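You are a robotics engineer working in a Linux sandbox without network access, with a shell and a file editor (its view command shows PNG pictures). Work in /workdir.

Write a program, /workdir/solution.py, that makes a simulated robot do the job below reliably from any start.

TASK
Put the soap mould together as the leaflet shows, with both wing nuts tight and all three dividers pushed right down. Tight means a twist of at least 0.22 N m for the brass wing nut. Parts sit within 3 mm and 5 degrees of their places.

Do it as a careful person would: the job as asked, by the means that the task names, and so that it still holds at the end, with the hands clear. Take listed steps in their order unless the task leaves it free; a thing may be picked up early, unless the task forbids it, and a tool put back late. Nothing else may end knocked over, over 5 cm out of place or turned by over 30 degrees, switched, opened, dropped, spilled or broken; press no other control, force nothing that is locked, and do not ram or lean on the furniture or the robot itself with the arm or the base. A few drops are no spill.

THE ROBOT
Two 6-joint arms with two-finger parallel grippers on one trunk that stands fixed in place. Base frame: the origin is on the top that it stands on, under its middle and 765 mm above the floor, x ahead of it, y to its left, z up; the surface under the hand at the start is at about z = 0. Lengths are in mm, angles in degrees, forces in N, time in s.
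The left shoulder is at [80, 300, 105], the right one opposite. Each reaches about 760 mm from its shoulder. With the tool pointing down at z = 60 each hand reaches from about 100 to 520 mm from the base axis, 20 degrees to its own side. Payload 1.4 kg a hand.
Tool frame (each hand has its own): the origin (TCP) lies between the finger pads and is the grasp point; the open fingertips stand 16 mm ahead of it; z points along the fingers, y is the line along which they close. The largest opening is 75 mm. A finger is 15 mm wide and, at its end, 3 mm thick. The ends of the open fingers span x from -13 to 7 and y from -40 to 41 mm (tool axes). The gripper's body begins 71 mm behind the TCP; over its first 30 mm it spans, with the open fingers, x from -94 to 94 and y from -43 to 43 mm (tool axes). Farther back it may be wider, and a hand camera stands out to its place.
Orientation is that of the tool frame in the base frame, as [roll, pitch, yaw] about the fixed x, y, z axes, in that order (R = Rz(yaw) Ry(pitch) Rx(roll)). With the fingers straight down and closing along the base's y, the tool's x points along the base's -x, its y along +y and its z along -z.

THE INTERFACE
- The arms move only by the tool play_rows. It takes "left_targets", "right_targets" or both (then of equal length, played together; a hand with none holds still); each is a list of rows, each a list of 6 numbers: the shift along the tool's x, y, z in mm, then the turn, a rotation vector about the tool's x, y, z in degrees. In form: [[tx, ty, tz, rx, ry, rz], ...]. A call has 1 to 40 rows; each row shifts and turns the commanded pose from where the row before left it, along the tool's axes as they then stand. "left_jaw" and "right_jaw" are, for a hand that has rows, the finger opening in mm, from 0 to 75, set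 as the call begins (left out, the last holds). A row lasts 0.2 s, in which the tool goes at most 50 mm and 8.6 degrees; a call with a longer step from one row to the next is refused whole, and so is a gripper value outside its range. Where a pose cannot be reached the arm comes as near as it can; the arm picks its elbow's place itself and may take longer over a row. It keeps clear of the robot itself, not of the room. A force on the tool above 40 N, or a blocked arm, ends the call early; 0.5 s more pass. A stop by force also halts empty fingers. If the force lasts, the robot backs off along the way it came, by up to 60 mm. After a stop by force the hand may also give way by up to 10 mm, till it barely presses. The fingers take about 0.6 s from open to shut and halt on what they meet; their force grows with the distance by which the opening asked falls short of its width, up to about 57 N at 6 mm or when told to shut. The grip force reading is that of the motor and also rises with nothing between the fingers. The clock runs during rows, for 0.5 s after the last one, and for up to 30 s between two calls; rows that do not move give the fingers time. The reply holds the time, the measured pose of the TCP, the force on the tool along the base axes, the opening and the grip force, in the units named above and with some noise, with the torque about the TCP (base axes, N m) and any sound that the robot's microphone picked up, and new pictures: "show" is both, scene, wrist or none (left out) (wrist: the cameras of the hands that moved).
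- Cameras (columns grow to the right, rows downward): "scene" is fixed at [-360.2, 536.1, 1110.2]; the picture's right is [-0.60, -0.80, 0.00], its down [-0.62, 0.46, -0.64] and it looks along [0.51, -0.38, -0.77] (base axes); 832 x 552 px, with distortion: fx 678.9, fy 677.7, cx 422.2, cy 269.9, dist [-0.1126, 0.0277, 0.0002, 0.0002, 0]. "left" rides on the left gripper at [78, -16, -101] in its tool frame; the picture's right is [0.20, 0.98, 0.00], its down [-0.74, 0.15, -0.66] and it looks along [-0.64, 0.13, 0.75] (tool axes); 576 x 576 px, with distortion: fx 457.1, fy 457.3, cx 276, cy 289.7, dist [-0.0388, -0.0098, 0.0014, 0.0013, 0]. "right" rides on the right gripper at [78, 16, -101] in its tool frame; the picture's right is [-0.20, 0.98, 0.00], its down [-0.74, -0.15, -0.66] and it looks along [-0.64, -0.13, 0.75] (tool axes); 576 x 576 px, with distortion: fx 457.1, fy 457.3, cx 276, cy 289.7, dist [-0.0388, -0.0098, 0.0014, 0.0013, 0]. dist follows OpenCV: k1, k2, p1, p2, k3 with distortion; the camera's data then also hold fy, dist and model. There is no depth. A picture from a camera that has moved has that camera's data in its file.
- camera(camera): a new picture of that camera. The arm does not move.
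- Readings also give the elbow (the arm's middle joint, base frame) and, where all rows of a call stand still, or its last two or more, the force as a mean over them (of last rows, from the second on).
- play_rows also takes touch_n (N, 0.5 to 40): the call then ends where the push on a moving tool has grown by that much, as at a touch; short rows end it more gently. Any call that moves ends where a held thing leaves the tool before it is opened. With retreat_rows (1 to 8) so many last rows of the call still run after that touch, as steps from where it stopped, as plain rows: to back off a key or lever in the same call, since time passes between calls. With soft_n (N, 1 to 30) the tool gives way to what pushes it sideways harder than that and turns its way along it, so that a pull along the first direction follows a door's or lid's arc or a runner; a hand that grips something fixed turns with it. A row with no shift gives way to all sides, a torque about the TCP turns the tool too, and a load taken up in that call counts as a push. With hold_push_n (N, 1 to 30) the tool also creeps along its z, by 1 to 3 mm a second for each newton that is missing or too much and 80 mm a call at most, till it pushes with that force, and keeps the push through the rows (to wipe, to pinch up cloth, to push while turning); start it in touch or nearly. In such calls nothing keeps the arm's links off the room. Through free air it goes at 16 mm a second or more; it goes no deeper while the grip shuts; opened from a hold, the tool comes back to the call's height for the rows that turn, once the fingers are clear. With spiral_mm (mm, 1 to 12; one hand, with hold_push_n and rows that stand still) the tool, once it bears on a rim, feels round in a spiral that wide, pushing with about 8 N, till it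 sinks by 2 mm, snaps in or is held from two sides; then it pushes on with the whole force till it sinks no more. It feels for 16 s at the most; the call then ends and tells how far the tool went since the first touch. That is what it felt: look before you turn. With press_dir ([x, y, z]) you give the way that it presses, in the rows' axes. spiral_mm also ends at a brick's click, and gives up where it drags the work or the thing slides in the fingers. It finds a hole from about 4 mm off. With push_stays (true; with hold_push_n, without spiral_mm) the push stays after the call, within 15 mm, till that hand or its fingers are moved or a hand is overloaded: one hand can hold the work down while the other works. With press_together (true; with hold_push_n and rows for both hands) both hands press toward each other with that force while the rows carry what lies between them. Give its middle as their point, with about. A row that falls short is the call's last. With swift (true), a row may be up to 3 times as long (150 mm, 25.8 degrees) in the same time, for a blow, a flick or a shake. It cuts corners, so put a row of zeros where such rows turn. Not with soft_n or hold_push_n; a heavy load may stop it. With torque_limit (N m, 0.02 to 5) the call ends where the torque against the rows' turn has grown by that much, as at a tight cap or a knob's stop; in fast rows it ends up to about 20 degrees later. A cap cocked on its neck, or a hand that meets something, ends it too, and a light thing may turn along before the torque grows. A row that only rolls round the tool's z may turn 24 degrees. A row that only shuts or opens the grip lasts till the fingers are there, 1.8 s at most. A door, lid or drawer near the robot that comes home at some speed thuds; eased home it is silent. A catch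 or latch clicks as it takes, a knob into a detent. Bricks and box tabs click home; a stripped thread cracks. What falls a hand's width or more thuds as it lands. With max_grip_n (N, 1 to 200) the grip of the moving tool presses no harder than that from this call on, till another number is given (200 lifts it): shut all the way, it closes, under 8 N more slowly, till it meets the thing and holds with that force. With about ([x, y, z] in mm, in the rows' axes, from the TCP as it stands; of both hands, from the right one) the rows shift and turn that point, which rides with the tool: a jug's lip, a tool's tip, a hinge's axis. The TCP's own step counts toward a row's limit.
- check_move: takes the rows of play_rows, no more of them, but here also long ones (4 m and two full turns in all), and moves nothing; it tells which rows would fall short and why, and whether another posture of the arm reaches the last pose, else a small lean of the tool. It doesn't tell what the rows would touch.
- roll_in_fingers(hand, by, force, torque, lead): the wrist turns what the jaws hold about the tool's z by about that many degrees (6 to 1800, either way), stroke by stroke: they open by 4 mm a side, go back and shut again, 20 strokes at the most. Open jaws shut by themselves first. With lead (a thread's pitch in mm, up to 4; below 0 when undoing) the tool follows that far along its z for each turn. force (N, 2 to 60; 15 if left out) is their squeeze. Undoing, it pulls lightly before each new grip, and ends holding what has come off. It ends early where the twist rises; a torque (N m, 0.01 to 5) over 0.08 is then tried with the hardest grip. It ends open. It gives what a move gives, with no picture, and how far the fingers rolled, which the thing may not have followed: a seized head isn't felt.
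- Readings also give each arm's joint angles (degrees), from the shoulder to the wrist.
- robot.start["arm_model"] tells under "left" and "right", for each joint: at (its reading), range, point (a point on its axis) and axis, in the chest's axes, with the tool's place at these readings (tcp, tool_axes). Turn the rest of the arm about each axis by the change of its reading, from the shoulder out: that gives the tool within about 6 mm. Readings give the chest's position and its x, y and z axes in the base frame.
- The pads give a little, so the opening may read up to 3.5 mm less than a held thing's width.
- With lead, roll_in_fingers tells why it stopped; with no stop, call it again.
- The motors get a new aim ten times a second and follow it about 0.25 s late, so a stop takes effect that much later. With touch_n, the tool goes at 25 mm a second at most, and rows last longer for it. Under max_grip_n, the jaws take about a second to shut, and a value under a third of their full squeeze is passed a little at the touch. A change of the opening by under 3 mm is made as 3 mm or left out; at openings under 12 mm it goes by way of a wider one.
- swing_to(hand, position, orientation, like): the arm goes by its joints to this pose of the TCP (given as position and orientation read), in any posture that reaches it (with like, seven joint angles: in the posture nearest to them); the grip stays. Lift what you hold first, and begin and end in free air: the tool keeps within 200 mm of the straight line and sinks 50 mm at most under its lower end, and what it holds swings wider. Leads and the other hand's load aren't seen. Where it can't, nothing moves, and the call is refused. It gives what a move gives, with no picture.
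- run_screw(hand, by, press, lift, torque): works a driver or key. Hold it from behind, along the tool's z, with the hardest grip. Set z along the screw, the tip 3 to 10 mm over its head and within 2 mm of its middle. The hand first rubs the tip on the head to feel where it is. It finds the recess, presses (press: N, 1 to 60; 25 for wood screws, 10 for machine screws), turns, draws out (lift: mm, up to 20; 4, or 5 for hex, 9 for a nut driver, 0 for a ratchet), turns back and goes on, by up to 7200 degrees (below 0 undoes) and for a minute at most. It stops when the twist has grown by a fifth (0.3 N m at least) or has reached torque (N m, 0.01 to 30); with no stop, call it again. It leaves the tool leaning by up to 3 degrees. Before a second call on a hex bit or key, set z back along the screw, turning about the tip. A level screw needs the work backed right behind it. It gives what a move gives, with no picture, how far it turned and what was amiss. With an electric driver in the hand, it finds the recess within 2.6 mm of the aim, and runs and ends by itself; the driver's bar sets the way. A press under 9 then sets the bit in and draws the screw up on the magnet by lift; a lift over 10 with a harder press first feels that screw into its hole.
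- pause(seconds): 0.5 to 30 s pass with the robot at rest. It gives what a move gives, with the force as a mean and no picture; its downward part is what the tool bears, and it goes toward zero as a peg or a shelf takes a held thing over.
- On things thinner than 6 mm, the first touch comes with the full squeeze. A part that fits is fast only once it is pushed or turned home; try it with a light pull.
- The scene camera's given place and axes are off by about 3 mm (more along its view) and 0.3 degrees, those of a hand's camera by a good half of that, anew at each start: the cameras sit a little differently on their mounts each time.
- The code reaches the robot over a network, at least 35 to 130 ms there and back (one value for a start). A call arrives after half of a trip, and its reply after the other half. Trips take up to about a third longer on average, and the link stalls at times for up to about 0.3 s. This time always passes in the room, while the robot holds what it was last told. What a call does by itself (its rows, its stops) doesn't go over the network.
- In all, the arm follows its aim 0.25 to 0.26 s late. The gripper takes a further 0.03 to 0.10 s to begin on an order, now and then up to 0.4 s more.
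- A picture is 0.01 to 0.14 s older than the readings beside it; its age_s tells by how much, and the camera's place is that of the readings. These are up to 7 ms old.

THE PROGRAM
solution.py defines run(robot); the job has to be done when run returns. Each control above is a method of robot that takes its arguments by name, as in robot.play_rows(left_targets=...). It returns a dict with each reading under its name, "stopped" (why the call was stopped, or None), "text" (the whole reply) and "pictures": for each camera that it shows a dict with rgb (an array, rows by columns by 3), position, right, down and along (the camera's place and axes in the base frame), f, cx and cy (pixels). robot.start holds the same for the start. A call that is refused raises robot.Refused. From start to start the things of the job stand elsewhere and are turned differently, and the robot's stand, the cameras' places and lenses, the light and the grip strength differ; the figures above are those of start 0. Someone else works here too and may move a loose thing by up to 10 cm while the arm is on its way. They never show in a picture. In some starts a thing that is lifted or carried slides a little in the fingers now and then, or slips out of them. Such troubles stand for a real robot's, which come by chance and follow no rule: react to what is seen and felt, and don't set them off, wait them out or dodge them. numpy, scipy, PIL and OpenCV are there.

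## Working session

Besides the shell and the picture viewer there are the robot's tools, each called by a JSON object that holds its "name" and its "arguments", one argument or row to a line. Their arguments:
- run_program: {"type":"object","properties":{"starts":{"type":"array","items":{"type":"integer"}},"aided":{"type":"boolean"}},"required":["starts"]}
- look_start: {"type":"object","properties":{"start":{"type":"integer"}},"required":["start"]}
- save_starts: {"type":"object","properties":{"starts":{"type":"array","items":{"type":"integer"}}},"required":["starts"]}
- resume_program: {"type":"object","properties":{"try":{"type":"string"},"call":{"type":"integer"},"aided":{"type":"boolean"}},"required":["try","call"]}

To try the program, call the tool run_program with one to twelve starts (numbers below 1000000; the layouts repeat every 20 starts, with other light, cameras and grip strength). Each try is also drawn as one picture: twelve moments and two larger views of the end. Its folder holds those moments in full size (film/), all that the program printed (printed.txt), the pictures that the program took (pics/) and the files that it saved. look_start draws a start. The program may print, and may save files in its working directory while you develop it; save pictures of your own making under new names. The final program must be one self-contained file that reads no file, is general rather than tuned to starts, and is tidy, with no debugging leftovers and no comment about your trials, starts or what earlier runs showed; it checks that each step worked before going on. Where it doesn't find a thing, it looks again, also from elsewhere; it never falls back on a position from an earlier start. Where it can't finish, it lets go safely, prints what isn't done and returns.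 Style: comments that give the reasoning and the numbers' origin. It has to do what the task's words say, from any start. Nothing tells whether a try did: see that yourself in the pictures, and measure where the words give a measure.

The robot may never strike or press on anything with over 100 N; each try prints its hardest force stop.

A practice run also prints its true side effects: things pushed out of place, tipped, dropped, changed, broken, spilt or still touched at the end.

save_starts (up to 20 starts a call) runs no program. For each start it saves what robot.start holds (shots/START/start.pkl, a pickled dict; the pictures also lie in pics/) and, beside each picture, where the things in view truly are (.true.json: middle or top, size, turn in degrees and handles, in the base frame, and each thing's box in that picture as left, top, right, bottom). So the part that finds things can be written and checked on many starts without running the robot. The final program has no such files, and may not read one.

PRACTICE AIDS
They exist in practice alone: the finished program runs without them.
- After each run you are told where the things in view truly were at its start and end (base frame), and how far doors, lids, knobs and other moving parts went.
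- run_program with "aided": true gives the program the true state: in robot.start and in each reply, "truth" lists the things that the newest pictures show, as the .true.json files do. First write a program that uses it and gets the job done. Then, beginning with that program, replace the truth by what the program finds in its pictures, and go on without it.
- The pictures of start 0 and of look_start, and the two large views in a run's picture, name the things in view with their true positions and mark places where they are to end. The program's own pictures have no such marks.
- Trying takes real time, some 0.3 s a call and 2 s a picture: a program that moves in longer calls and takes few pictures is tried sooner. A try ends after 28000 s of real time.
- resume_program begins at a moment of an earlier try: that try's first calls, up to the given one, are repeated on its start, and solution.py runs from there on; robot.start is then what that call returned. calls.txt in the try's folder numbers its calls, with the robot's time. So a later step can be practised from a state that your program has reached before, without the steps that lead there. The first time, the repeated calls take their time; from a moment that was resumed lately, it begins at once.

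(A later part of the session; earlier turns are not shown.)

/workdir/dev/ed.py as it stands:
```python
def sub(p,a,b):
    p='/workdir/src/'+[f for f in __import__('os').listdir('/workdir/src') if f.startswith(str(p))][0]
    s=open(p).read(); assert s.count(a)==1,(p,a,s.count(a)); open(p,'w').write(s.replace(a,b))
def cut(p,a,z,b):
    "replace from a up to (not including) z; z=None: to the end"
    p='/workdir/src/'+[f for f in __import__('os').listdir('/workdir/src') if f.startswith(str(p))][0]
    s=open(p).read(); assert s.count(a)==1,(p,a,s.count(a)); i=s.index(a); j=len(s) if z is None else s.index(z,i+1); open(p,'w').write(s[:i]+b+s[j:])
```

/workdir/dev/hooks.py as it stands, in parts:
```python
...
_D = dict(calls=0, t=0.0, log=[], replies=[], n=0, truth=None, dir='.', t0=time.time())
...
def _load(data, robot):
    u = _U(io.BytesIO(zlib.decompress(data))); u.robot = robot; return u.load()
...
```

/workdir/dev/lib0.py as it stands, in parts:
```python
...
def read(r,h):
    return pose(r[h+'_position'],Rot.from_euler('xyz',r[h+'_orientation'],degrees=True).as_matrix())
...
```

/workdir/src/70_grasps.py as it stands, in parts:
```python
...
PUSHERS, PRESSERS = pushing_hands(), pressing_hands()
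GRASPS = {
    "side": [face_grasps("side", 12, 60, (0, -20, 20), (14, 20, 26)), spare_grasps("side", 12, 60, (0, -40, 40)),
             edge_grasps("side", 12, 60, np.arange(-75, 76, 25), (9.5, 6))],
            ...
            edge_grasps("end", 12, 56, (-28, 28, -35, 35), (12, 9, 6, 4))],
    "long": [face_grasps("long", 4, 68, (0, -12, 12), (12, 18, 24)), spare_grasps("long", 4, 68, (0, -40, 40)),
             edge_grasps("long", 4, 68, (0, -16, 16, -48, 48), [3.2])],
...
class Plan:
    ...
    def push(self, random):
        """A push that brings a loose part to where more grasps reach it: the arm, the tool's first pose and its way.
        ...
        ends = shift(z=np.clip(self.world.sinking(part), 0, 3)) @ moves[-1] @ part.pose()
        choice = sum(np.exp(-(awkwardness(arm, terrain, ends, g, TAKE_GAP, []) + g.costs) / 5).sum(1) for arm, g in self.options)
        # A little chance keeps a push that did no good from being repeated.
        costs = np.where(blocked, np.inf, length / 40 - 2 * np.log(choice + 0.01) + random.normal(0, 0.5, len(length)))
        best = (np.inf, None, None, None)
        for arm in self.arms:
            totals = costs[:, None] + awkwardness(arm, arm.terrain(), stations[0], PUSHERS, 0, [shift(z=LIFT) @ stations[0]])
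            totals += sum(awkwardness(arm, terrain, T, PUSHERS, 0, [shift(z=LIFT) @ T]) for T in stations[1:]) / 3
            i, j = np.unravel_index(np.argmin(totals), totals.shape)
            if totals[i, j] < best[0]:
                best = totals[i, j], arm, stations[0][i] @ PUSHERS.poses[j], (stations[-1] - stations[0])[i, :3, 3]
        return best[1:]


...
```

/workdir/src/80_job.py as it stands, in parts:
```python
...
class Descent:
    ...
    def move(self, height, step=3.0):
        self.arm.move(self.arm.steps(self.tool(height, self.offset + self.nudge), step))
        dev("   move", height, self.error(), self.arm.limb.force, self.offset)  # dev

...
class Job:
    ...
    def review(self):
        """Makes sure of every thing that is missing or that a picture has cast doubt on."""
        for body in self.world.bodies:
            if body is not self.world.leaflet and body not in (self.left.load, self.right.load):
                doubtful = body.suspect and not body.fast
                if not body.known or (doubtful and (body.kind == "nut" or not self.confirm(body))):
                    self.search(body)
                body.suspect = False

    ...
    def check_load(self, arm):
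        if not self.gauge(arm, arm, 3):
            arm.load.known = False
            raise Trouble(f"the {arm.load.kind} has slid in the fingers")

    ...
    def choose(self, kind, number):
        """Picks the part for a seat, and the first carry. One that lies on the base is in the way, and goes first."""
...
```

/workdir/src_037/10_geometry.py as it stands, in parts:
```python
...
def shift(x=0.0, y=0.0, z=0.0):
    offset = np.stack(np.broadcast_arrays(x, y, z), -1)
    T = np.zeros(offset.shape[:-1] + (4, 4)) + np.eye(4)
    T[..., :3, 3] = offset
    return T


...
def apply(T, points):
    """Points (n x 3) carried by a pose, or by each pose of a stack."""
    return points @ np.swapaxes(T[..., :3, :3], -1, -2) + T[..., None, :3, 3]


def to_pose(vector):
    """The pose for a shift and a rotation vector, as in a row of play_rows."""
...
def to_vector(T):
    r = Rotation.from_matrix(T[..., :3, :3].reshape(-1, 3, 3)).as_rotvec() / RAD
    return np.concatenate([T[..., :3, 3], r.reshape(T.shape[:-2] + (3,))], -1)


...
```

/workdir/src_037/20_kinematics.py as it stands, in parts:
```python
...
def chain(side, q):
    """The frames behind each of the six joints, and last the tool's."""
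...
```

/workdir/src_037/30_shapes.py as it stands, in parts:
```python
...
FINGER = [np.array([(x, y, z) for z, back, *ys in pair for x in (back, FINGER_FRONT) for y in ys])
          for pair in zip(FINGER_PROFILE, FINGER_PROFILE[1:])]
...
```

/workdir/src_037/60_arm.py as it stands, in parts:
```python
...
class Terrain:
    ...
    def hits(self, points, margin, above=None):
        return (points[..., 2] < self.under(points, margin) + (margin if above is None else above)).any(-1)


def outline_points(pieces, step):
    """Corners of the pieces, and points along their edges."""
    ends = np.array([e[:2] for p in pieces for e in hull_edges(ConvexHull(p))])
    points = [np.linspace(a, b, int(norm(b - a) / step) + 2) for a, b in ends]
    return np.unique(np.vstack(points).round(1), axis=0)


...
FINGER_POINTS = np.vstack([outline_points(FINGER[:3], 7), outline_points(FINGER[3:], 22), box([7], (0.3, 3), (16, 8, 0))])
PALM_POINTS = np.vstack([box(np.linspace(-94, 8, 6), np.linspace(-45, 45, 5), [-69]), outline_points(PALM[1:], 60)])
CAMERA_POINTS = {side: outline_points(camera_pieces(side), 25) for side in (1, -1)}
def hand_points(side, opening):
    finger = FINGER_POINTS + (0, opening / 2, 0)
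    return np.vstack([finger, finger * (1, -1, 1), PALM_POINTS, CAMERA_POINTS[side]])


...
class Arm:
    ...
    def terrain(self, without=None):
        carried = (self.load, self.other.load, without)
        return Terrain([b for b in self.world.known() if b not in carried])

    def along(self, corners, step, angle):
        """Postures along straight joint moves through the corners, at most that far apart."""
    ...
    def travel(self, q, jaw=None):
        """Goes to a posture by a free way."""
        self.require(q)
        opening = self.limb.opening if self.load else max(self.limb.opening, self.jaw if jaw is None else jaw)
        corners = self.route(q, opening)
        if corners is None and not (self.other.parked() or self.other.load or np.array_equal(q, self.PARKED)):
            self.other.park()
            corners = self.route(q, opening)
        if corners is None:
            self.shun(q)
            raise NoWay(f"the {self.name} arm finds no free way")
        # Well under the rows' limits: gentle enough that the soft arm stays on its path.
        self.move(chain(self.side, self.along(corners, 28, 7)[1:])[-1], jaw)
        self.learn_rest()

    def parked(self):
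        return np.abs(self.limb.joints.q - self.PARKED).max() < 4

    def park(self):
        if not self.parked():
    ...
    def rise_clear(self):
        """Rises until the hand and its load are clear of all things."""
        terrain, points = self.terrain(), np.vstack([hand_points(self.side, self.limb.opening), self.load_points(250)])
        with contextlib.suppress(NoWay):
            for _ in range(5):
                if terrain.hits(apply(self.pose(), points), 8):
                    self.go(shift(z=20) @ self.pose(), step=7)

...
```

```bash
cd /workdir && sed -n 400,800p src/80_job.py
```

```text
        if isinstance(part.parent, Body):
            part.parent.loosen(sigmas(0.7, 0, 0, 0.3))
        part.place(arm.limb.tool, inverse(hold.grasp @ to_pose(off)), np.zeros(6))
        part.loosen((1.2, 0.4, 1.2, 0.8 if hold.width < 50 else 2.5, 1.2, 0.8) if flat else (1.5, 0.4, 1.5, 4, 10, 4), shift())
        arm.load, arm.grip, part.seat, part.home = part, arm.limb.opening, None, False

    def gauge(self, arm, eye, slid):
        """Measures anew how a part sits in the hand, for it may have tipped, or slid by about that many mm.

        Returns False if the picture shows that it isn't anywhere near there.
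        """
        part, pads = arm.load, shift(-2, 0, 10)
        before, doubt = part.relative(), np.array([slid, 0.1, slid, 0.2, 4, 0.2])
        part.loosen(doubt, pads)
        shown, share = eye.snap([part])[part]
        if shown < World.ENOUGH or share > World.FITS + 0.12:
            return True
        view = self.world.view(eye.name, eye.picture)
        tipped = arm.pose() @ pads @ turn(Y, np.arange(-30, 31, 5.0)) @ inverse(pads) @ before
        sunk = shift(z=-slid * np.array([2.5, 5, 7.5])) @ arm.pose() @ before
        found = Hunt(self.world, part).choose(view, [*tipped, *sunk], 1.5 * doubt, arm.pose() @ pads)
        part.place(arm.limb.tool, inverse(arm.pose()) @ part.pose() if found else before, doubt + 0.5, pads)
        self.world.see(view, [part])
        dev("  gauge", found, to_vector(inverse(before) @ part.relative()))  # dev
        return not part.suspect

    def check_load(self, arm):
        if not self.gauge(arm, arm, 3):
            arm.load.known = False
            raise Trouble(f"the {arm.load.kind} has slid in the fingers")

    def grasp(self, part, hold):
        """Grips a part where it rests. The hand comes from above, but along the faces that it will pinch."""
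        arm, grasp = hold.arm, part.pose() @ hold.grasp
        way = unit(UP - grasp[2, 1] * grasp[:3, 1])
        arm.require(arm.limb.solve(grasp))
        arm.travel(arm.limb.solve(shift(*(LIFT * way)) @ grasp), hold.opening)
        if part.kind == "nut":
            # Its height is known best from what it rests on; it may have rocked or rolled since it was seen.
            part.place(None, shift(z=np.clip(self.world.sinking(part), -4, 4)) @ part.pose(), sigmas(2, 0.7, 0, 2))
            part.loosen((0, 0, 0, 10, 2, 4), part.pose() @ shift(z=9))
        self.seize(part, hold, way, [12])

    def take(self, part, hold):
        """Picks a part up, and checks how it has come to sit in the hand."""
        arm, lift, seat = hold.arm, lift_of(self.world, part), None if part.seat is None else seat_of(part)
        self.grasp(part, hold)
        lifted = shift(z=lift) @ arm.pose()
        if seat is not None:
            self.unslot(Descent(arm, seat))
        arm.go(lifted, step=8)
        arm.rise_clear()
        self.check_load(arm)

    def unslot(self, descent):
        """Draws a short divider just out of its slot. If the long one comes along, both go back while the ribs guide it."""
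        long = self.world.of("long")[0]
        descent.move(GATES["short"][-1] + 4)
        if self.gainsays(descent.arm, long):
            descent.move(7)
            long.loosen(sigmas(1, 4, 1.5, 0.3))
            long.home = False
            self.leave_seated(descent, descent.arm)
            raise Trouble("the long divider clings to the short one")

    def pass_over(self, carry):
        """Passes the load to the other hand."""
        giver, heir, hold = carry.hold.arm, carry.heir.arm, carry.heir
        part, away = giver.load, shift(z=-Meeting.AWAY)
        if not heir.parked():
            self.park()
        giver.travel(giver.limb.solve(carry.place @ inverse(part.relative())))
        self.check_load(giver)
        carry.hold.grasp = inverse(part.relative())
        if np.isinf(Meeting(part, carry.hold, hold).tightness(4.5)):
            raise Trouble(f"the {part.kind} has slid in the fingers")
        heir.travel(heir.limb.solve(part.pose() @ hold.grasp @ away), hold.opening)
        try:
            self.seize(part, hold, -heir.pose()[:3, 2], [35, 12])
            giver.load = None
        finally:
            leaver = giver if heir.load else heir
            leaver.set_jaw(min(giver.limb.opening + 1 + LEAVE_GAP, 75) if heir.load else hold.opening)
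            leaver.go(leaver.pose() @ away, step=8)
        self.check_load(heir)

    def hover(self, arm, seat):
        """Brings the part over its seat. Returns the descent, and the hand to watch it: if it can, the other one."""
        part = arm.load
        descent = Descent(arm, seat)
        entry = ENTRY[part.kind]
        arm.require(arm.limb.solve(descent.tool(0)))
        arm.travel(arm.limb.solve(descent.tool(entry + HOVER)))
        self.check_load(arm)
        target = descent.target()[:3, 3] + (0, 0, entry)
        # The hand's own camera looks along the pads, so the other one had best look across them.
        along = unit(np.cross(arm.pose()[:3, 1], UP))
        unlike = [arm.line_of_sight(target), unit(along - (0, 0, 0.7)), unit(-along - (0, 0, 0.7))]
        verdict = arm.other.look_at(target, [part, self.world.base], 200 if part.kind == "nut" else 240,
                                    unlike, [arm.limb.solve(descent.tool(0))])
        if self.world.base.suspect:
            raise Trouble("the base isn't where it was")
        if verdict and verdict[part][1] < World.FITS + 0.1:
            self.gauge(arm, arm.other, 3)
        dev("hover", descent.error(), "in hand", to_vector(part.relative()))  # dev
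        return descent, arm.other if verdict else arm

    def insert(self, arm, seat):
        """Lowers the load into a seat. Where it lands on a rim instead, it is lifted a little and aimed anew."""
        part, world = arm.load, self.world
        descent, eye = self.hover(arm, seat)
        checkpoint(self, "hover", arm=arm, seat=seat)  # dev
        # A divider is only set into its push fit: it would slide in the fingers if they pressed it home.
        lowest, down, snug = (7, 12.5, SNUG) if part.kind in DIVIDERS else (-6, 2.5, 0)
        gates, pecks = list(GATES[part.kind]), 0
        while True:
            gate = gates.pop(0) if gates else 0
            if gate:
                descent.near(gate)
            # 8 mm beyond a rim, the soft arm presses with under 25 N.
            goal = max(gate - 8 if gate else descent.height() - 14, lowest)
            descent.move(goal)
            felt = descent.error()
            # A rim under one end tips the part with next to no force, which only a picture shows.
            if gate or goal == lowest or felt[2] > goal + 3:
                world.base.loosen(sigmas(0.5, 0, 0, 0.2))
                self.gauge(arm, eye, 1)
            height, tipped = proud(part, descent.error()), descent.error()[4] - felt[4]
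            dev("  down?", descent.error(), height, tipped)  # dev
            if height < down or goal + 3 < height < snug:
                break
            if height > goal + 5:
                pecks += 1
                if pecks > 8:
                    # Every second time, it is put down and looked at afresh.
                    self.jams[part] += 1
                    part.known = self.jams[part] % 2 == 1
                    raise Trouble(f"the {part.kind} doesn't go in")
                gates.insert(0, max(gate, felt[2], 4))
                descent.try_elsewhere(tipped * (part.kind != "nut"))
                descent.move(gates[0] + 10)
        dev("seated", part.kind, descent.error(), pecks)  # dev
        self.leave_seated(descent, eye)

    def leave_seated(self, descent, eye):
        """Lets go of a part that has been lowered into its seat, and checks that it stays there."""
        arm, part, world = descent.arm, descent.part, self.world
        self.release(arm, world.base)
        if part.kind in DIVIDERS:
            # One that fits loosely drops the rest of the way.
            part.place(world.base, shift(z=-descent.height() / 2) @ part.relative(), sigmas(1, 4, 1.5, 0.7))
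        share = max(hand.snap([part])[part][1] for hand in dict.fromkeys((arm, eye)))
        dev("left", part.kind, descent.error(), share)  # dev
        part.suspect = False
        if not ((share > World.FITS or self.confirm(part)) and self.note_seat(part)):
            part.known = False
            raise Trouble(f"the {part.kind} doesn't sit right")

    def settle(self, part):
        """Brings a divider that stands in its seat right home."""
        if part.kind == "short" and not self.presses[part]:
            # It mostly drops home by itself, and pressing could only swivel it.
            self.measure(part)
            if part.home or part.seat is None:
                return
        if abs(yaw_of(inverse(seat_of(part)) @ part.relative())) > SQUARE:
            self.square_up(part)
        else:
            self.press_home(part)

    def square_up(self, part):
        """Turns a swivelled divider square where it stands; if it were lifted, the other dividers might come along."""
        seat = seat_of(part)
        hold = Plan(self.arms, self.world, part, seat[None]).in_place()
        self.grasp(part, hold)
        descent = Descent(hold.arm, seat)
        for _ in range(2):
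            descent.move(descent.height() - 1, 1)
            descent.learn(0.8)
        dev("squared", descent.error())  # dev
        self.leave_seated(descent, descent.arm)

    def press_home(self, part):
        """Presses a divider down with the shut fingertips: the long one on its higher half, a short one on its middle."""
        length, top = part.shape.corners[:, [0, 2]].max(0) * (part.kind == "long", 1)
        spot = lambda: part.pose() @ shift(length * np.clip(40 * part.pose()[2, 0], -0.55, 0.55), 0, top)
        costs = [awkwardness(arm, arm.terrain(), shift(z=3) @ spot()[None], PRESSERS, 0, [shift(z=LIFT) @ spot()[None]])[0]
                 for arm in self.arms]
        side, number = np.unravel_index(np.argmin(costs), np.shape(costs))
        arm, hand = self.arms[side], PRESSERS.poses[number]
        self.presses[part] += 1
        if np.isfinite(np.min(costs)):
            dev("press", part.kind, arm.name, np.min(costs), to_vector(part.relative()))  # dev
            arm.travel(arm.limb.solve(shift(z=LIFT) @ spot() @ hand), 60)
            if self.gainsays(arm, part):
                return self.search(part)
            arm.set_jaw(0)
            arm.go(shift(z=4) @ spot() @ hand, 1.5, step=6)
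            arm.bear_down()
            arm.go(shift(z=LIFT) @ spot() @ hand, step=8)
        self.measure(part)

    def measure(self, part):
        """Looks how far down a divider is, and how square."""
        part.loosen(sigmas(0.5, 1.5 + 3 * (not part.home), *((1.5, 0.3) if part.kind == "long" else (0.5, 2.5))))
        if not (self.confirm(part) and self.note_seat(part)):
            self.search(part)
        dev("measured", part.kind, part.seat, part.home, to_vector(part.relative()))  # dev

    def release(self, arm, support):
        part = arm.load
        arm.play(arm.steps(shift(z=-1) @ arm.pose(), 3))
        part.place(support, inverse(support.pose()) @ part.pose() if support else part.pose(), sigmas(1.5, 1.5, 1.5, 1))
        arm.load = None
        arm.set_jaw(min(arm.limb.opening + 1 + LEAVE_GAP, 75))
        arm.go(shift(z=LIFT) @ arm.pose(), step=8)

    def set_down(self, arm, place):
        part = arm.load
        floor = apply(place, part.shape.corners)[:, 2].min()
        tool = lambda height: shift(z=height) @ place @ inverse(part.relative())
        height = lambda: apply(part.pose(), part.shape.corners)[:, 2].min() - floor
        arm.require(arm.limb.solve(tool(0)))
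        arm.travel(arm.limb.solve(tool(LIFT - 10)))
        if part.known:
            self.check_load(arm)
        arm.go(tool(6), step=6)
        for _ in range(6):
            before = height()
            arm.play(arm.steps(tool(before - 4), 2))
            dev("lower", height(), arm.limb.force)  # dev
            if height() > before - 1.5 or height() < -1:
                break
        self.release(arm, None)
        if part.kind == "nut":
            part.known = False      # it rocks as it comes to rest, so it is looked for anew
        elif part.known:
            arm.snap([part])
        dev("  set down", to_vector(inverse(place) @ part.pose()), tilt_of(part.pose()))  # dev

    def let_go(self, arm):
        """Puts the load down however it is held, at a near spot where it gets lowest; it may tip over there."""
        part = arm.load
        points = np.vstack([hand_points(arm.side, arm.limb.opening + TAKE_GAP), arm.load_points(250)])
        x, y = handy_spots(20.0)
        spot, yaw = grid(range(len(x)), (0, -30, 30, -60, 60, 90))
        tools = shift(x[spot], y[spot]) @ turn(Z, yaw) @ shift(*-arm.pose()[:2, 3]) @ arm.pose()
        points = apply(tools, points)
        terrain = arm.terrain()
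        drop, roomy = ((points[..., 2] - terrain.under(points, margin)).min(1) for margin in (3, 30))
        q = arm.limb.solve(shift(z=-drop) @ tools)
        merit = drop + roomy - 0.05 * norm(tools[:, :2, 3] - arm.pose()[:2, 3], axis=1)
        possible = (joint_margin(q) > 8) & (arm.own_gap(q) > 25) & (arm.link_gap(q, terrain) > 10) & ~arm.shuns(q)
        best = np.argmax(np.where(possible, merit, -np.inf))
        part.known = False
        self.set_down(arm, shift(z=-drop[best]) @ tools[best] @ part.relative())

    def push(self, plan):
        """Pushes a loose part to a better spot with the fingertips. Returns whether there was a way to."""
        part = plan.part
        arm, first, way = plan.push(self.left.random)
        if arm:
            dev("push", part.kind, arm.name, to_vector(first), way)  # dev
            arm.require(arm.limb.solve(first))
            arm.travel(arm.limb.solve(shift(z=LIFT) @ first), PUSHERS.width)
            arm.snap()
            part.known, self.misses[part] = False, 0
            arm.go(first, 2, step=5)
            arm.go(shift(*way) @ first, step=5)
            part.place(None, shift(*(0.8 * way)) @ part.pose(), np.zeros(6))
            arm.go(shift(*way) @ shift(z=LIFT) @ first, step=8)
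        return arm is not None

    def choose(self, kind, number):
        """Picks the part for a seat, and the first carry. One that lies on the base is in the way, and goes first."""
        world, options = self.world, []
        parts = [part for part in world.of(kind) if part.seat is None]
        base = inverse(world.base.pose())
        on_base = [part for part in parts
                   if (np.abs(apply(base @ part.pose(), part.shape.points)[:, :2]) < (140, 85)).all(1).any()]
        moves = [(part, number, 0) for part in on_base or parts]
        if (kind, number) == ("short", 1):
            # A short divider can't be stood on the table, but it can wait for another grasp in the near seat.
            near = [part for part in world.of(kind) if part.seat == 0]
            moves += [(part, 1, Plan.HOP) for part in near]
            moves += [(part, 0, Plan.HOP) for part in on_base or parts if not near]
        for part, seat, extra in moves:
            plan = Plan(self.arms, world, part, seats_of(kind)[seat])
            carry = plan.from_rest()
            options.append((carry.cost + extra, plan, carry))
        return min(options, key=lambda option: option[0])[1:]

    def fit(self, kind, number):
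        """Makes one move toward filling a seat: a carry, or the screwing or pressing down of what stands there."""
        world = self.world
        part = next((part for part in world.of(kind) if part.seat == number), None)
        if part and kind == "nut":
            return Screwing(self.arms, world, part).run()
        if part:
            return self.settle(part)
        arm = next((arm for arm in self.arms if arm.load), None)
        if arm and arm.load.kind != kind:
            self.let_go(arm)
            return
        if arm:
            plan = Plan(self.arms, world, arm.load, seats_of(kind)[number])
        else:
            plan, carry = self.choose(kind, number)
            hopeless = carry.cost > Plan.PUSH or self.misses[plan.part] > 3
            if hopeless and plan.part.parent is None and self.push(plan):
                return
            if not np.isfinite(carry.cost):
                plan.part.suspect = True
                raise Trouble(f"no way to bring the {kind} to its place")
            arm = carry.hold.arm
            dev("carry", kind, arm.name, carry.cost, carry.seat is not None, to_vector(carry.hold.grasp), to_vector(carry.place))  # dev
            self.take(plan.part, carry.hold)
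        carry = plan.from_hand(arm)
        dev("held", carry.cost, carry.seat is not None, carry.heir is not None, to_vector(carry.hold.grasp), to_vector(carry.place))  # dev
        if not np.isfinite(carry.cost):
            self.let_go(arm)
        elif carry.heir:
            self.pass_over(carry)
        elif carry.seat is None:
            self.set_down(arm, carry.place)
        else:
            self.insert(arm, carry.seat)

    def open_steps(self):
        """The leaflet's steps that are still to do. The far short divider goes first, for it may need the near seat."""
        steps = [("side", 0), ("side", 1), ("end", 0), ("end", 1), ("nut", 0), ("nut", 1), ("long", 0), ("short", 1), ("short", 0)]
        return [(kind, number) for kind, number in steps
                if not any(part.seat == number and part.home for part in self.world.of(kind))]

    def recover(self):
        """After trouble: the hands let go of all but their loads and rise clear; a load that sits badly is put down."""
        for arm in self.arms:
            if not arm.load and arm.jaw < 1:
                arm.set_jaw(min(arm.limb.opening + 10, 75))
            arm.rise_clear()
            if arm.load and not arm.load.known:
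                self.let_go(arm)

    def assemble(self):
        """Works through the steps. After any trouble it looks again and plans afresh from what it finds."""
        tries, stuck = collections.Counter(), False
        while self.open_steps():
            step = self.open_steps()[0]
            # What was in an arm's way a while ago needn't be any longer.
            if tries[step] % 5 == 0:
                for arm in self.arms:
                    arm.refused = arm.refused[:0]
            tries[step] += 1
            if tries[step] > 25 or self.left.limb.time > self.PATIENCE:
                raise Trouble(f"the {step[0]} can't be fitted")
            try:
                if stuck:
                    self.recover()
                stuck = False
                self.review()
                if step in self.open_steps()[:1]:
                    self.fit(*step)
                # The short dividers ride on the long one, so if they are still down at the end, all three are.
                for part in [] if self.open_steps() else self.world.of("short"):
                    self.measure(part)
            except Trouble as trouble:
                dev("TROUBLE", trouble)  # dev
                stuck = True
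            checkpoint(self, step[0] + "_stuck" * stuck)  # dev

    def finish(self):
        """Leaves the hands empty and clear, and says what isn't done."""
        with contextlib.suppress(Trouble):
            self.recover()
        for arm in self.arms:
            with contextlib.suppress(Trouble):
                if arm.load:
                    self.let_go(arm)
        with contextlib.suppress(Trouble):
            self.park()
        undone = ", ".join(f"{kind} {number + 1}" for kind, number in self.open_steps())
        print(f"Not done: {undone}." if undone else "The mould is together.")

    def run(self):
        try:
            if not self.world.base.known:
                self.survey()
                checkpoint(self, "survey")  # dev
            self.assemble()
        except (Trouble, self.robot.Refused) as trouble:
            print(f"Giving up: {trouble}.")
        self.finish()


def run(robot):
    Job(robot).run()
```

```bash
cd /workdir && cat src/10_geometry.py | head -40 && cat dev/hooks.py && cat dev/x41.py && cat dev/sim0.py && cat dev/t43.py
```

```text
import collections
import contextlib
import functools
import itertools
import re

import cv2
import numpy as np
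from scipy.spatial import ConvexHull
from scipy.spatial.transform import Rotation


# ----------------------------------------------------------------------------
# Poses. Lengths are in mm, angles in degrees; a pose is a 4 x 4 matrix, and
# the helpers take stacks of them too.
# ----------------------------------------------------------------------------

X, Y, Z = 0, 1, 2
RAD = np.pi / 180
norm = np.linalg.norm


def shift(x=0.0, y=0.0, z=0.0):
    offset = np.stack(np.broadcast_arrays(x, y, z), -1)
    T = np.zeros(offset.shape[:-1] + (4, 4)) + np.eye(4)
    T[..., :3, 3] = offset
    return T


def turn(axis, degrees):
    a = np.radians(degrees)
    i, j = (axis + 1) % 3, (axis + 2) % 3
    T = np.zeros(np.shape(a) + (4, 4)) + np.eye(4)
    T[..., i, i] = T[..., j, j] = np.cos(a)
    T[..., j, i] = np.sin(a)
    T[..., i, j] = -np.sin(a)
    return T


def inverse(T):

# ---- development hooks (not part of the final program) ----
import pickle, io, base64, zlib, time, traceback, os
np.set_printoptions(precision=2, suppress=True, linewidth=200)
COUNT_CHECKS = True
_D = dict(calls=0, t=0.0, log=[], replies=[], n=0, truth=None, dir='.', t0=time.time())
def dev(*a):
    def f(x):
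        if isinstance(x, (float, np.floating)): return '%.2f' % x
        if isinstance(x, tuple): return '(' + ' '.join(map(f, x)) + ')'
        if isinstance(x, np.ndarray) and x.ndim == 1: return '[' + ' '.join('%.1f' % v for v in x) + ']'
        return str(x)
    with open(_D['dir'] + '/log.txt', 'a') as o: o.write('%d %.0fs ' % (_D['calls'], _D['t']) + ' '.join(map(f, a)) + '\n')
class _Spy:
    def __init__(self, robot): self.r = robot; self.start = robot.start; self.Refused = robot.Refused
    def __getattr__(self, name):
        def call(**kw):
            r = getattr(self.r, name)(**kw)
            if name == 'check_move' and not COUNT_CHECKS: return r
            _D['calls'] += 1; _D['t'] = r.get('time_s', _D['t'])
            if r.get('truth'): _watch(r); _D['truth'] = r['truth']
            s = dict(r); s['pictures'] = {k: {a: b for a, b in p.items() if a != 'rgb'} for k, p in (r.get('pictures') or {}).items()}
            _D['replies'].append((_D['calls'], name, kw, s))
            if r.get('stopped'): dev('STOPPED', r['stopped'])
            if name == 'play_rows':
                for k in r:
                    if not k.startswith(('left', 'right', 'chest', 'stopped', 'text', 'time_s', 'truth', 'pictures', 'stops so')): dev('KEY', k, r[k])
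            return r
        return call
class _P(pickle.Pickler):
    def persistent_id(self, o):
        if isinstance(o, _Spy): return ('robot',)
        if isinstance(o, type) and globals().get(o.__name__) is o and o is not Rotation: return ('class', o.__name__)
        if isinstance(o, Shape):
            for k, v in SHAPES.items():
                if v is o: return ('shape', k)
        if isinstance(o, np.ndarray) and o.size > 200000: return ('big', o.shape, str(o.dtype))
class _U(pickle.Unpickler):
    robot = None
    def persistent_load(self, p):
        if p[0] == 'robot': return self.robot
        if p[0] == 'class': return globals()[p[1]]
        if p[0] == 'shape': return SHAPES[p[1]]
        return np.zeros(p[1], p[2])
def _load(data, robot):
    u = _U(io.BytesIO(zlib.decompress(data))); u.robot = robot; return u.load()
def checkpoint(job, label, **extra):
    b = io.BytesIO(); _P(b).dump((job, _D['calls'], extra))
    open(_D['dir'] + '/state_%d_%s.pkl' % (_D['calls'], label.replace(' ', '_')), 'wb').write(zlib.compress(b.getvalue()))
    dev('CHECKPOINT', label, 'real %.0fs' % (time.time() - _D['t0']))
def _overlay(w, view):
    im = view.rgb[..., ::-1].copy()
    c = Contour(view, view.camera.pose(), w.known(), w.known()); a = agreement(*view.match(c.pixels, c.bins), 1.5)
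    for u, k in zip(c.pixels, a): cv2.circle(im, tuple(map(int, np.round(u * 16))), 11, (255, 0, 255) if k < .4 else (0, 255, 0), -1, cv2.LINE_AA, 4)
    return im
_see = World.see
def _see_logged(self, view, watch=(), **kw):
    name = [n for n, l in self.limbs.items() if l.camera is view.camera] or ['scene']
    T0 = view.camera.pose()
    v = _see(self, view, watch, **kw)
    dev('    see', name[0], '%.1f/%.2f' % apart(T0, view.camera.pose()), ' '.join('%s%s:%.0f/%.2f' % ('*' * (b in watch), b.kind[:2], *x) for b, x in v.items() if x[0] > 8 or b in watch))
    cv2.imwrite(_D['dir'] + '/o%04d_%s.jpg' % (_D['calls'], name[0]), _overlay(self, view), [1, 85])
    return v
World.see = _see_logged
def run(robot):
    spy = _Spy(robot)
    try:
        if RESUME:
            job, _D['calls'], extra = _load(base64.b64decode(RESUME), spy)
            _D['first'] = _D['calls']
            for a in job.arms: a.__dict__.setdefault('barred', np.zeros((0, 6)))
            job.__dict__.setdefault('misses', collections.Counter()); job.__dict__.setdefault('jams', collections.Counter()); job.__dict__.setdefault('presses', collections.Counter())
            for b in job.world.bodies: b.__dict__.setdefault('home', b.seat is not None)
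        else:
            s = dict(robot.start); pickle.dump(s, open(_D['dir'] + '/start.pkl', 'wb'))
            job, extra = Job(spy), {}
        if 'experiment' in globals(): experiment(job, **extra)
        else: job.run()
    except Exception:
        dev(traceback.format_exc()); print(traceback.format_exc()[-120:])
    finally:
        pickle.dump(_D['replies'], open(_D['dir'] + '/replies.pkl', 'wb'))
        dev('END real %.0fs' % (time.time() - _D['t0']))
def _true(name):
    return [x for x in _D['truth'] or [] if x['name'].endswith(name)]
def _watch(r):
    old = _D['truth'] or []
    for x in r['truth']:
        same = [o for o in old if o['name'] == x['name']]
        if not same or len(same) < sum(o['name'] == x['name'] for o in r['truth']): continue
        o = min(same, key=lambda o: norm(np.subtract(o['centre'], x['centre'])))
        hand = min(norm(np.subtract(x['centre'], r.get(h + '_position', (0, 0, 999)))) for h in ('left', 'right'))
        if norm(np.subtract(o['centre'], x['centre'])) > 4 and hand > 65: dev('MOVED', x['name'], o['centre'], o['yaw'], '->', x['centre'], x['yaw'], x['tilt'])
Job.PATIENCE = 1750
# chaos: swivels the second short before letting go
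_rel = Job.release; _N = []
def _swivel(self, arm, support):
    if arm.load.kind == 'short' and support and any(p.seat == 1 for p in self.world.of('short')) and not _N:
        _N.append(1); P = arm.load.pose()
        arm.play(arm.steps(P @ turn(Z, 9) @ inverse(P) @ arm.pose(), 2, 2)); dev('TROUBLE', 'the SWIVEL')
    return _rel(self, arm, support)
Job.release = _swivel
exec(open('/workdir/dev/env.py').read())
def setup(s,upto='nut',tilt_lying=117):
    start=pickle.load(open(f'/workdir/shots/{s}/start.pkl','rb'));w=World(start);tr=truth(s)
    for b in w.bodies[:4]:
        t=[t for t in tr if t['name']==NAMES[b.kind]][0];b.place(None,shift(*t['centre'][:2])@turn(Z,t['yaw']+(90 if 'board' in b.kind else 180)),np.zeros(6))
    for b,t in zip(w.of('nut'),[t for t in tr if 'nut' in t['name']]*2):
        lay(w,b,t['centre'][:2],t['yaw'],tilt_lying if t['tilt']>60 else 0)
    for b in w.bodies: b.known=True
    arms=[Arm(None,w,n) for n in('left','right')];arms[0].other,arms[1].other=arms[1],arms[0]
    for kind in('side','end','nut','long','short'):
        if kind==upto: break
        for part,seats in zip(w.of(kind),seats_of(kind)): part.place(w.base,seats[0],np.zeros(6));part.seat=0
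    return w,arms
def lay(w,b,xy,yaw,tilt):
    T=shift(*xy)@turn(Z,yaw)@turn(X,tilt)@shift(*-b.shape.middle)
    P=apply(T,b.shape.corners);b.place(None,shift(z=(Terrain(w.bodies[:3]).under(P)-P[:,2]).max())@T,np.zeros(6))
def topview(w):
    h=Terrain(w.known()).heights[260:860,200:1320]
    return cv2.applyColorMap(np.uint8(np.sqrt(h.clip(0,100))*25),cv2.COLORMAP_VIRIDIS)[::-1,::-1].copy()
import os; os.environ.setdefault('OPENBLAS_NUM_THREADS','1')
exec(open('/workdir/dev/sim0.py').read())
def dev(*a): pass
for s in map(int,sys.argv[1].split(',')):
    o=[]
    for kind in ('side','end','long','short'):
        w,arms=setup(s,kind)
        for a in arms: a.limb.joints.q=Arm.PARKED
        parts=w.of(kind)
        for n in ((1,0) if kind=='short' else range(len(parts))):
            t=time.time(); cs=[(Plan(arms,w,p,seats_of(kind)[n]).from_rest(),p) for p in parts if p.seat is None]
            c,p=min(cs,key=lambda c:c[0].cost); g=c.hold.grasp
            tips=apply(g,FINGER_POINTS)[:,2].min()
            o.append('%s%s c%.0f w%.0f d%.0f l%.0f%s'%(c.hold.arm.name[0].upper(),kind[:2],c.cost,c.hold.width,p.shape.corners[:,2].max()-tips,tilt_of(g@DOWN),'' if c.seat is not None else '>' if c.heir else '_'))
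            p.place(w.base,seats_of(kind)[n][0],np.zeros(6)); p.seat=n
    print(s,' | '.join(o),flush=True)
```

```bash
cd /workdir && cp -r src src_040 && cat > /tmp/e1.py <<'EOF'
exec(open('dev/ed.py').read())
sub(70,'''            i, j = np.unravel_index(np.argmin(totals), totals.shape)
            if totals[i, j] < best[0]:
                best = totals[i, j], arm, stations[0][i] @ PUSHERS.poses[j], (stations[-1] - stations[0])[i, :3, 3]
        return best[1:]
''','''            hand = hand_points(arm.side, PUSHERS.width)
            for i, j in zip(*np.unravel_index(np.argsort(totals, axis=None), totals.shape)):
                if totals[i, j] >= best[0]:
                    break
                first, way = stations[0][i] @ PUSHERS.poses[j], (stations[-1] - stations[0])[i, :3, 3]
                # A thin plate may stand between two stations, so the whole way is checked, every 3 mm or less.
                if not terrain.hits(apply(shift(*np.linspace(0, way, 35).T) @ first, hand), 4, 0.3).any():
                    best = totals[i, j], arm, first, way
        return best[1:]
''')
sub(70,'(0, -20, 20), (14, 20, 26))','(0, -20, 20), (14, 22, 30))')
sub(70,'(0, -12, 12), (12, 18, 24))','(0, -12, 12), (12, 22, 32))')
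sub(80,'''        """Makes sure of every thing that is missing or that a picture has cast doubt on."""
        for body in self.world.bodies:
''','''        """Makes sure of every thing that is missing or that a picture has cast doubt on.

        It goes round twice, for the looks at one thing may show that another has moved.
        """
        for body in self.world.bodies * 2:
''')
sub(60,'''        # Well under the rows' limits: gentle enough that the soft arm stays on its path.
        self.move(chain(self.side, self.along(corners, 28, 7)[1:])[-1], jaw)
''','''        # Well under the rows' limits: gentle enough that the soft arm stays on its path.
        path = self.along(corners, 28, 7)
        # A stop takes effect 0.25 s late, so the hand sinks among the things at no more than 12 mm a row.
        heights = chain(self.side, path)[-1][:, 2, 3]
        rows = np.where(heights[1:] < 170, np.ceil(-np.diff(heights) / 12).clip(1), 1).astype(int)
        path = np.vstack([np.linspace(a, b, count + 1)[1:] for a, b, count in zip(path, path[1:], rows)])
        self.move(chain(self.side, path)[-1], jaw)
''')
sub(80,'np.array([2.5, 5, 7.5])','np.array([2.5, 5, 7.5, 10])')
sub(80,'''        arm.rise_clear()
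        self.check_load(arm)

    def unslot''','''        arm.rise_clear()
        self.check_load(arm)
        # If it has slid down in the fingers, it may not be clear yet.
        arm.rise_clear()

    def unslot''')
EOF
python3 /tmp/e1.py; grep -n "self.bodies *=" src/50_world.py; ls runs/040_start41/*.pkl | head -30; grep -n " push " runs/040_start41/log.txt; cat dev/env.py
```

```text
77:        self.bodies = [Body(e, kind) for kind in ("base", "left board", "right board", "leaflet", "side", "side",
runs/040_start41/replies.pkl
runs/040_start41/start.pkl
runs/040_start41/state_107_hover.pkl
runs/040_start41/state_116_side.pkl
runs/040_start41/state_138_hover.pkl
runs/040_start41/state_150_end.pkl
runs/040_start41/state_192_end.pkl
runs/040_start41/state_230_hover.pkl
runs/040_start41/state_242_end.pkl
runs/040_start41/state_24_survey.pkl
runs/040_start41/state_277_nut.pkl
runs/040_start41/state_291_hover.pkl
runs/040_start41/state_300_nut.pkl
runs/040_start41/state_373_nut.pkl
runs/040_start41/state_383_nut.pkl
runs/040_start41/state_401_nut_stuck.pkl
runs/040_start41/state_427_nut_stuck.pkl
runs/040_start41/state_438_nut_stuck.pkl
runs/040_start41/state_447_nut.pkl
runs/040_start41/state_478_nut.pkl
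runs/040_start41/state_515_nut.pkl
runs/040_start41/state_524_hover.pkl
runs/040_start41/state_534_nut.pkl
runs/040_start41/state_604_nut.pkl
runs/040_start41/state_624_hover.pkl
runs/040_start41/state_638_long.pkl
runs/040_start41/state_662_long.pkl
runs/040_start41/state_683_hover.pkl
runs/040_start41/state_709_short.pkl
runs/040_start41/state_730_hover.pkl
213:373 516s push nut right [226.6 -241.6 29.1 84.0 145.5 -40.5] [-26.4 -98.5 0.0]
249:437 602s push nut right [237.9 -338.2 27.5 104.6 -136.3 9.2] [-32.0 -18.5 0.0]
252:438 602s push nut right [233.0 -330.9 28.0 120.2 -120.2 -0.0] [-26.2 -26.2 0.0]
import sys,pickle,json,glob,time,os
for _f in sorted(glob.glob('/workdir/src/[1-8]*.py')): exec(compile(open(_f).read(),_f,'exec'))
def dev(*a): pass
def checkpoint(*a,**k): pass
np.set_printoptions(precision=2,suppress=True,linewidth=200)
def overlay(w,view,z=1.,bodies=None,mask=True):
    im=view.rgb[...,::-1].copy()
    if mask:
        m=np.isfinite(view.blocked).astype(np.uint8); im[(m-cv2.erode(m,np.ones((3,3))))>0]=(255,255,0)
    im=cv2.resize(im,None,fx=z,fy=z,interpolation=cv2.INTER_CUBIC)
    c=Contour(view,view.camera.pose(),bodies or w.known(),w.known()); a=agreement(*view.match(c.pixels,c.bins),1.5)
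    for u,k in zip((c.pixels+.5)*z-.5,a): cv2.circle(im,tuple(np.round(u*16).astype(int)),13,(255,0,255) if k<.4 else (0,255,0),-1,cv2.LINE_AA,4)
    return im
def sheet(ims,cols,out='/workdir/v/a.png',scale=1):
    H=max(i.shape[0] for i in ims);W=max(i.shape[1] for i in ims)
    ims=[cv2.copyMakeBorder(i,0,H-i.shape[0],0,W-i.shape[1],cv2.BORDER_CONSTANT) for i in ims]
    while len(ims)%cols: ims.append(np.zeros_like(ims[0]))
    im=np.vstack([np.hstack(ims[i:i+cols]) for i in range(0,len(ims),cols)])
    cv2.imwrite(out,cv2.resize(im,None,fx=scale,fy=scale,interpolation=cv2.INTER_AREA) if scale!=1 else im)
NAMES={'base':'soap mould base','left board':'left soap mould parts board','right board':'right soap mould parts board','leaflet':'soap mould leaflet','side':'soap mould side','end':'soap mould end','long':'long soap divider','short':'short soap divider','nut':'brass wing nut'}
def truth(s): return json.load(open(f'/workdir/shots/{s%20}/pics/000_scene.true.json'))['things']
```

```bash
cd /workdir && cat > dev/t50.py <<'EOF'
import os; os.environ.setdefault('OPENBLAS_NUM_THREADS','1')
exec(open('/workdir/dev/env.py').read())
RESUME=''
exec(open('/workdir/dev/hooks.py').read()); _D['dir']='/tmp'
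job,_,extra=_load(open('/workdir/runs/040_start41/state_373_nut.pkl','rb').read(),None)
w=job.world
plan,carry=job.choose('nut',1); print(carry.cost)
hand=hand_points(-1,10)
first=to_pose(np.array([226.6,-241.6,29.1,84.0,145.5,-40.5])); way=np.array([-26.4,-98.5,0])
print('old push hits', plan.terrain.hits(apply(shift(*np.linspace(0, way, 35).T) @ first, hand), 4, 0.3).astype(int), plan.terrain.hits(apply(shift(*np.linspace(0, way, 35).T) @ first, hand), 0, 0.3).astype(int))
for k in range(3):
    t=time.time(); arm,first,way=plan.push(job.left.random); print(arm and arm.name, first is not None and to_vector(first), way, time.time()-t)
EOF
python3 dev/t50.py; python3 dev/t43.py 0,1,2,3 & python3 dev/t43.py 4,5,18,19; wait
```

```text
inf
old push hits [0 0 0 0 0 0 0 0 0 0 0 0 1 1 1 1 1 1 1 1 1 1 1 1 1 1 1 0 1 1 1 1 0 0 0] [0 0 0 0 0 0 0 0 0 0 0 0 0 1 1 1 1 1 0 0 0 1 0 0 1 1 0 0 0 0 0 0 0 0 0]
right [ 217.46 -293.8    27.95  122.05  122.05   10.68] [  0. 102.   0.] 2.5620789527893066
right [ 217.46 -293.8    27.95  122.05  122.05   10.68] [  0. 102.   0.] 2.5807673931121826
right [ 218.33 -291.71   28.14  120.21  120.21   -0.  ] [ 0. 62.  0.] 2.6373376846313477
4 Lsi c0 w12 d39 l5 | Lsi c0 w12 d38 l0 | Ren c2 w30 d22 l5 | Ren c5 w30 d23 l25 | Llo c0 w4 d41 l5 | Rsh c5 w4 d25 l25 | Rsh c4 w4 d24 l10
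0 Lsi c0 w12 d39 l5 | Lsi c0 w12 d38 l0 | Ren c2 w30 d22 l5 | Ren c4 w30 d23 l25 | Llo c0 w4 d41 l5 | Rsh c4 w4 d25 l20 | Rsh c2 w4 d24 l15
5 Lsi c0 w12 d39 l10 | Lsi c0 w12 d38 l0 | Ren c2 w30 d22 l5 | Ren c4 w30 d23 l25 | Llo c0 w4 d41 l10 | Rsh c4 w4 d24 l10 | Rsh c3 w4 d24 l15
1 Lsi c0 w12 d39 l5 | Lsi c0 w12 d38 l0 | Ren c2 w30 d22 l5 | Ren c10 w30 d23 l35 | Llo c0 w4 d41 l5 | Rsh c6 w4 d26 l30 | Rsh c3 w4 d25 l20
2 Lsi c0 w12 d38 l0 | Lsi c0 w12 d38 l0 | Ren c2 w30 d22 l5 | Ren c9 w30 d23 l35 | Llo c0 w4 d41 l5 | Rsh c6 w4 d26 l30 | Rsh c4 w4 d25 l20
3 Lsi c0 w12 d38 l0 | Lsi c0 w12 d38 l0 | Ren c2 w30 d22 l5 | Ren c4 w30 d22 l20 | Llo c0 w4 d41 l5 | Rsh c5 w4 d25 l20 | Rsh c4 w4 d24 l10
18 Lsi c0 w12 d38 l0 | Lsi c0 w12 d38 l0 | Ren c2 w30 d22 l5 | Ren c14 w30 d21 l0_ | Llo c0 w4 d41 l5 | Rsh c15 w4 d26 l40 | Rsh c6 w4 d24 l10
19 Lsi c0 w12 d38 l0 | Lsi c0 w12 d38 l0 | Ren c2 w30 d22 l5 | Ren c14 w30 d21 l0_ | Llo c0 w4 d40 l0 | Rsh c12 w4 d26 l40 | Rsh c5 w4 d24 l10
```

```bash
cd /workdir && cat > /tmp/t.py <<'EOF'
exec(open('/workdir/dev/env.py').read())
print(len(FINGER_POINTS), len(PALM_POINTS), len(CAMERA_POINTS[1]))
for s in (22,14,11,8): print(s,len(outline_points(FINGER[3:], s)))
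for p in FINGER: print(p.min(0),p.max(0))
EOF
python3 /tmp/t.py; sed -n 1,110p src/30_shapes.py
```

```text
104 54 44
22 50
14 83
11 98
8 138
[-9.   0.3 15. ] [ 4.4  3.5 17. ]
[-21.4   0.3   1. ] [ 4.4  6.2 15. ]
[-30.6   0.4  -9. ] [4.4 8.  1. ]
[-39.7   1.1 -19. ] [ 4.4 12.  -9. ]
[-53.6   1.7 -34. ] [  4.4  18.4 -19. ]
[-70.    2.7 -50. ] [  4.4  24.  -34. ]
[-94.   3. -71.] [  4.4  29.  -50. ]

# ----------------------------------------------------------------------------
# Shapes, as unions of convex pieces. The sizes are measured on the parts by
# fitting their edges in close pictures. Each part's frame has z = 0 at its
# foot, x along its length and y across it.
# ----------------------------------------------------------------------------

def box(xs, ys, zs):
    return np.array(list(itertools.product(xs, ys, zs)), float)


def both(half, middle=0.0):
    return middle - half, middle + half


def circle(x, y, z, radius, count=20):
    a = np.linspace(0, 2 * np.pi, count + 1)
    return np.c_[x + radius * np.cos(a), y + radius * np.sin(a), z + 0 * a]


def rod(x, y, radius, zs, count=20):
    return np.vstack([circle(x, y, z, radius, count)[:-1] for z in zs])


def comb(length, thickness, height, slots, width, span):
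    """A plate with slots of that width, which reach over span in z."""
    ys = both(thickness / 2)
    xs = [-length / 2] + [x for s in slots for x in both(width / 2, s)] + [length / 2]
    spine = (0, span[0]) if span[0] > 0 else (span[1], height)
    return [box(both(length / 2), ys, spine)] + [box(xs[i:i + 2], ys, span) for i in range(0, len(xs), 2)]


def hull_edges(hull):
    """(from, to, normal, normal) for the edges of a convex hull, without its faces' diagonals."""
    for i, neighbours in enumerate(hull.neighbors):
        for j in neighbours[neighbours > i]:
            m, n = hull.equations[[i, j], :3]
            if m @ n < 0.9999:
                a, b = np.intersect1d(hull.simplices[i], hull.simplices[j])
                yield hull.points[a], hull.points[b], m, n


COLOURS = ("wood", "felt", "blue", "white", "brass")


class Shape:
    """Convex pieces, with points along the edges that a picture can show.

    marks are lines that lie on a face, like the rim of a hole: (points, normal).
    """

    def __init__(self, pieces, marks=(), step=3.0, colour="wood"):
        self.pieces = pieces
        self.corners = np.vstack(pieces)
        self.middle = (self.corners.min(0) + self.corners.max(0)) / 2
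        self.radius = norm(self.corners - self.middle, axis=1).max()
        hulls = [ConvexHull(p) for p in pieces]
        faces = [np.unique(h.equations.round(5), axis=0) for h in hulls]
        self.planes = np.vstack(faces)
        self.first_plane = np.cumsum([0] + [len(f) for f in faces[:-1]])
        edges = [e for h in hulls for e in hull_edges(h)]
        edges += [(a, b, n, n) for line, n in marks for a, b in zip(line, line[1:])]
        a, b, m, n = np.array(edges, float).transpose(1, 0, 2)
        counts = np.ceil(norm(b - a, axis=1) / step).astype(int)
        edge = np.repeat(np.arange(len(a)), counts)
        along = np.concatenate([(np.arange(c) + 0.5) / c for c in counts])
        points = a[edge] + along[:, None] * (b - a)[edge]
        m, n = m[edge], n[edge]
        # An edge is real where an odd number of the four quarters round it is
        # solid; with an even number it is a seam in a face, or buried.
        solid = sum(self.depth(points + 0.03 * d) > 0 for d in (m - n, n - m, m + n))
        cosine = (m * n).sum(1)
        keep = (solid % 2 == 0) | (cosine > 0.9999)
        self.points, self.edge = points[keep], edge[keep]
        self.tangents = unit(b - a)[self.edge]
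        self.normals = np.stack([m, n], 1)[keep]
        # Facets under 35 degrees apart stand for a round surface.
        self.rounded = ((cosine > 0.82) & (cosine < 0.9999))[keep]
        self.spacing = (norm(b - a, axis=1) / counts)[self.edge]
        self.skin = self.scatter(hulls, 400 if self.radius > 150 else 160)
        self.colours = np.full(len(self.skin), COLOURS.index(colour))

    def scatter(self, hulls, count):
        """Points strewn evenly over the surface, at which a picture should have the shape's colour."""
        random = np.random.default_rng(0)
        triangles = np.concatenate([h.points[h.simplices] for h in hulls])
        normals = np.concatenate([h.equations[:, :3] for h in hulls])
        areas = norm(np.cross(triangles[:, 1] - triangles[:, 0], triangles[:, 2] - triangles[:, 0]), axis=1)
        i = random.choice(len(areas), 4 * count, p=areas / areas.sum())
        points = np.einsum("nj,njk->nk", random.dirichlet((1, 1, 1), len(i)), triangles[i])
        return points[self.depth(points + 0.1 * normals[i]) < 0][:count]

    def depth(self, points):
        """How far inside the shape the points lie (negative: outside)."""
        heights = points @ self.planes[:, :3].T + self.planes[:, 3]
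        return -np.maximum.reduceat(heights, self.first_plane, -1).min(-1)

    def hides(self, eye, points, slack=0.25):
        """Which points the shape hides from the eye; slack spares those on its surface."""
        slope = (points - eye) @ self.planes[:, :3].T
        slope[slope == 0] = 1e-9
        t = -(self.planes[:, :3] @ eye + self.planes[:, 3] + slack) / slope
        enter = np.maximum.reduceat(np.where(slope < 0, t, 0), self.first_plane, 1)
        leave = np.minimum.reduceat(np.where(slope > 0, t, 1), self.first_plane, 1)
        return (np.maximum(enter, 0) < np.minimum(leave, 1)).any(1)

    def turned_over(self, axis):
        """Half a turn about its middle."""
        return shift(*self.middle) @ turn(axis, 180) @ shift(*-self.middle)
```

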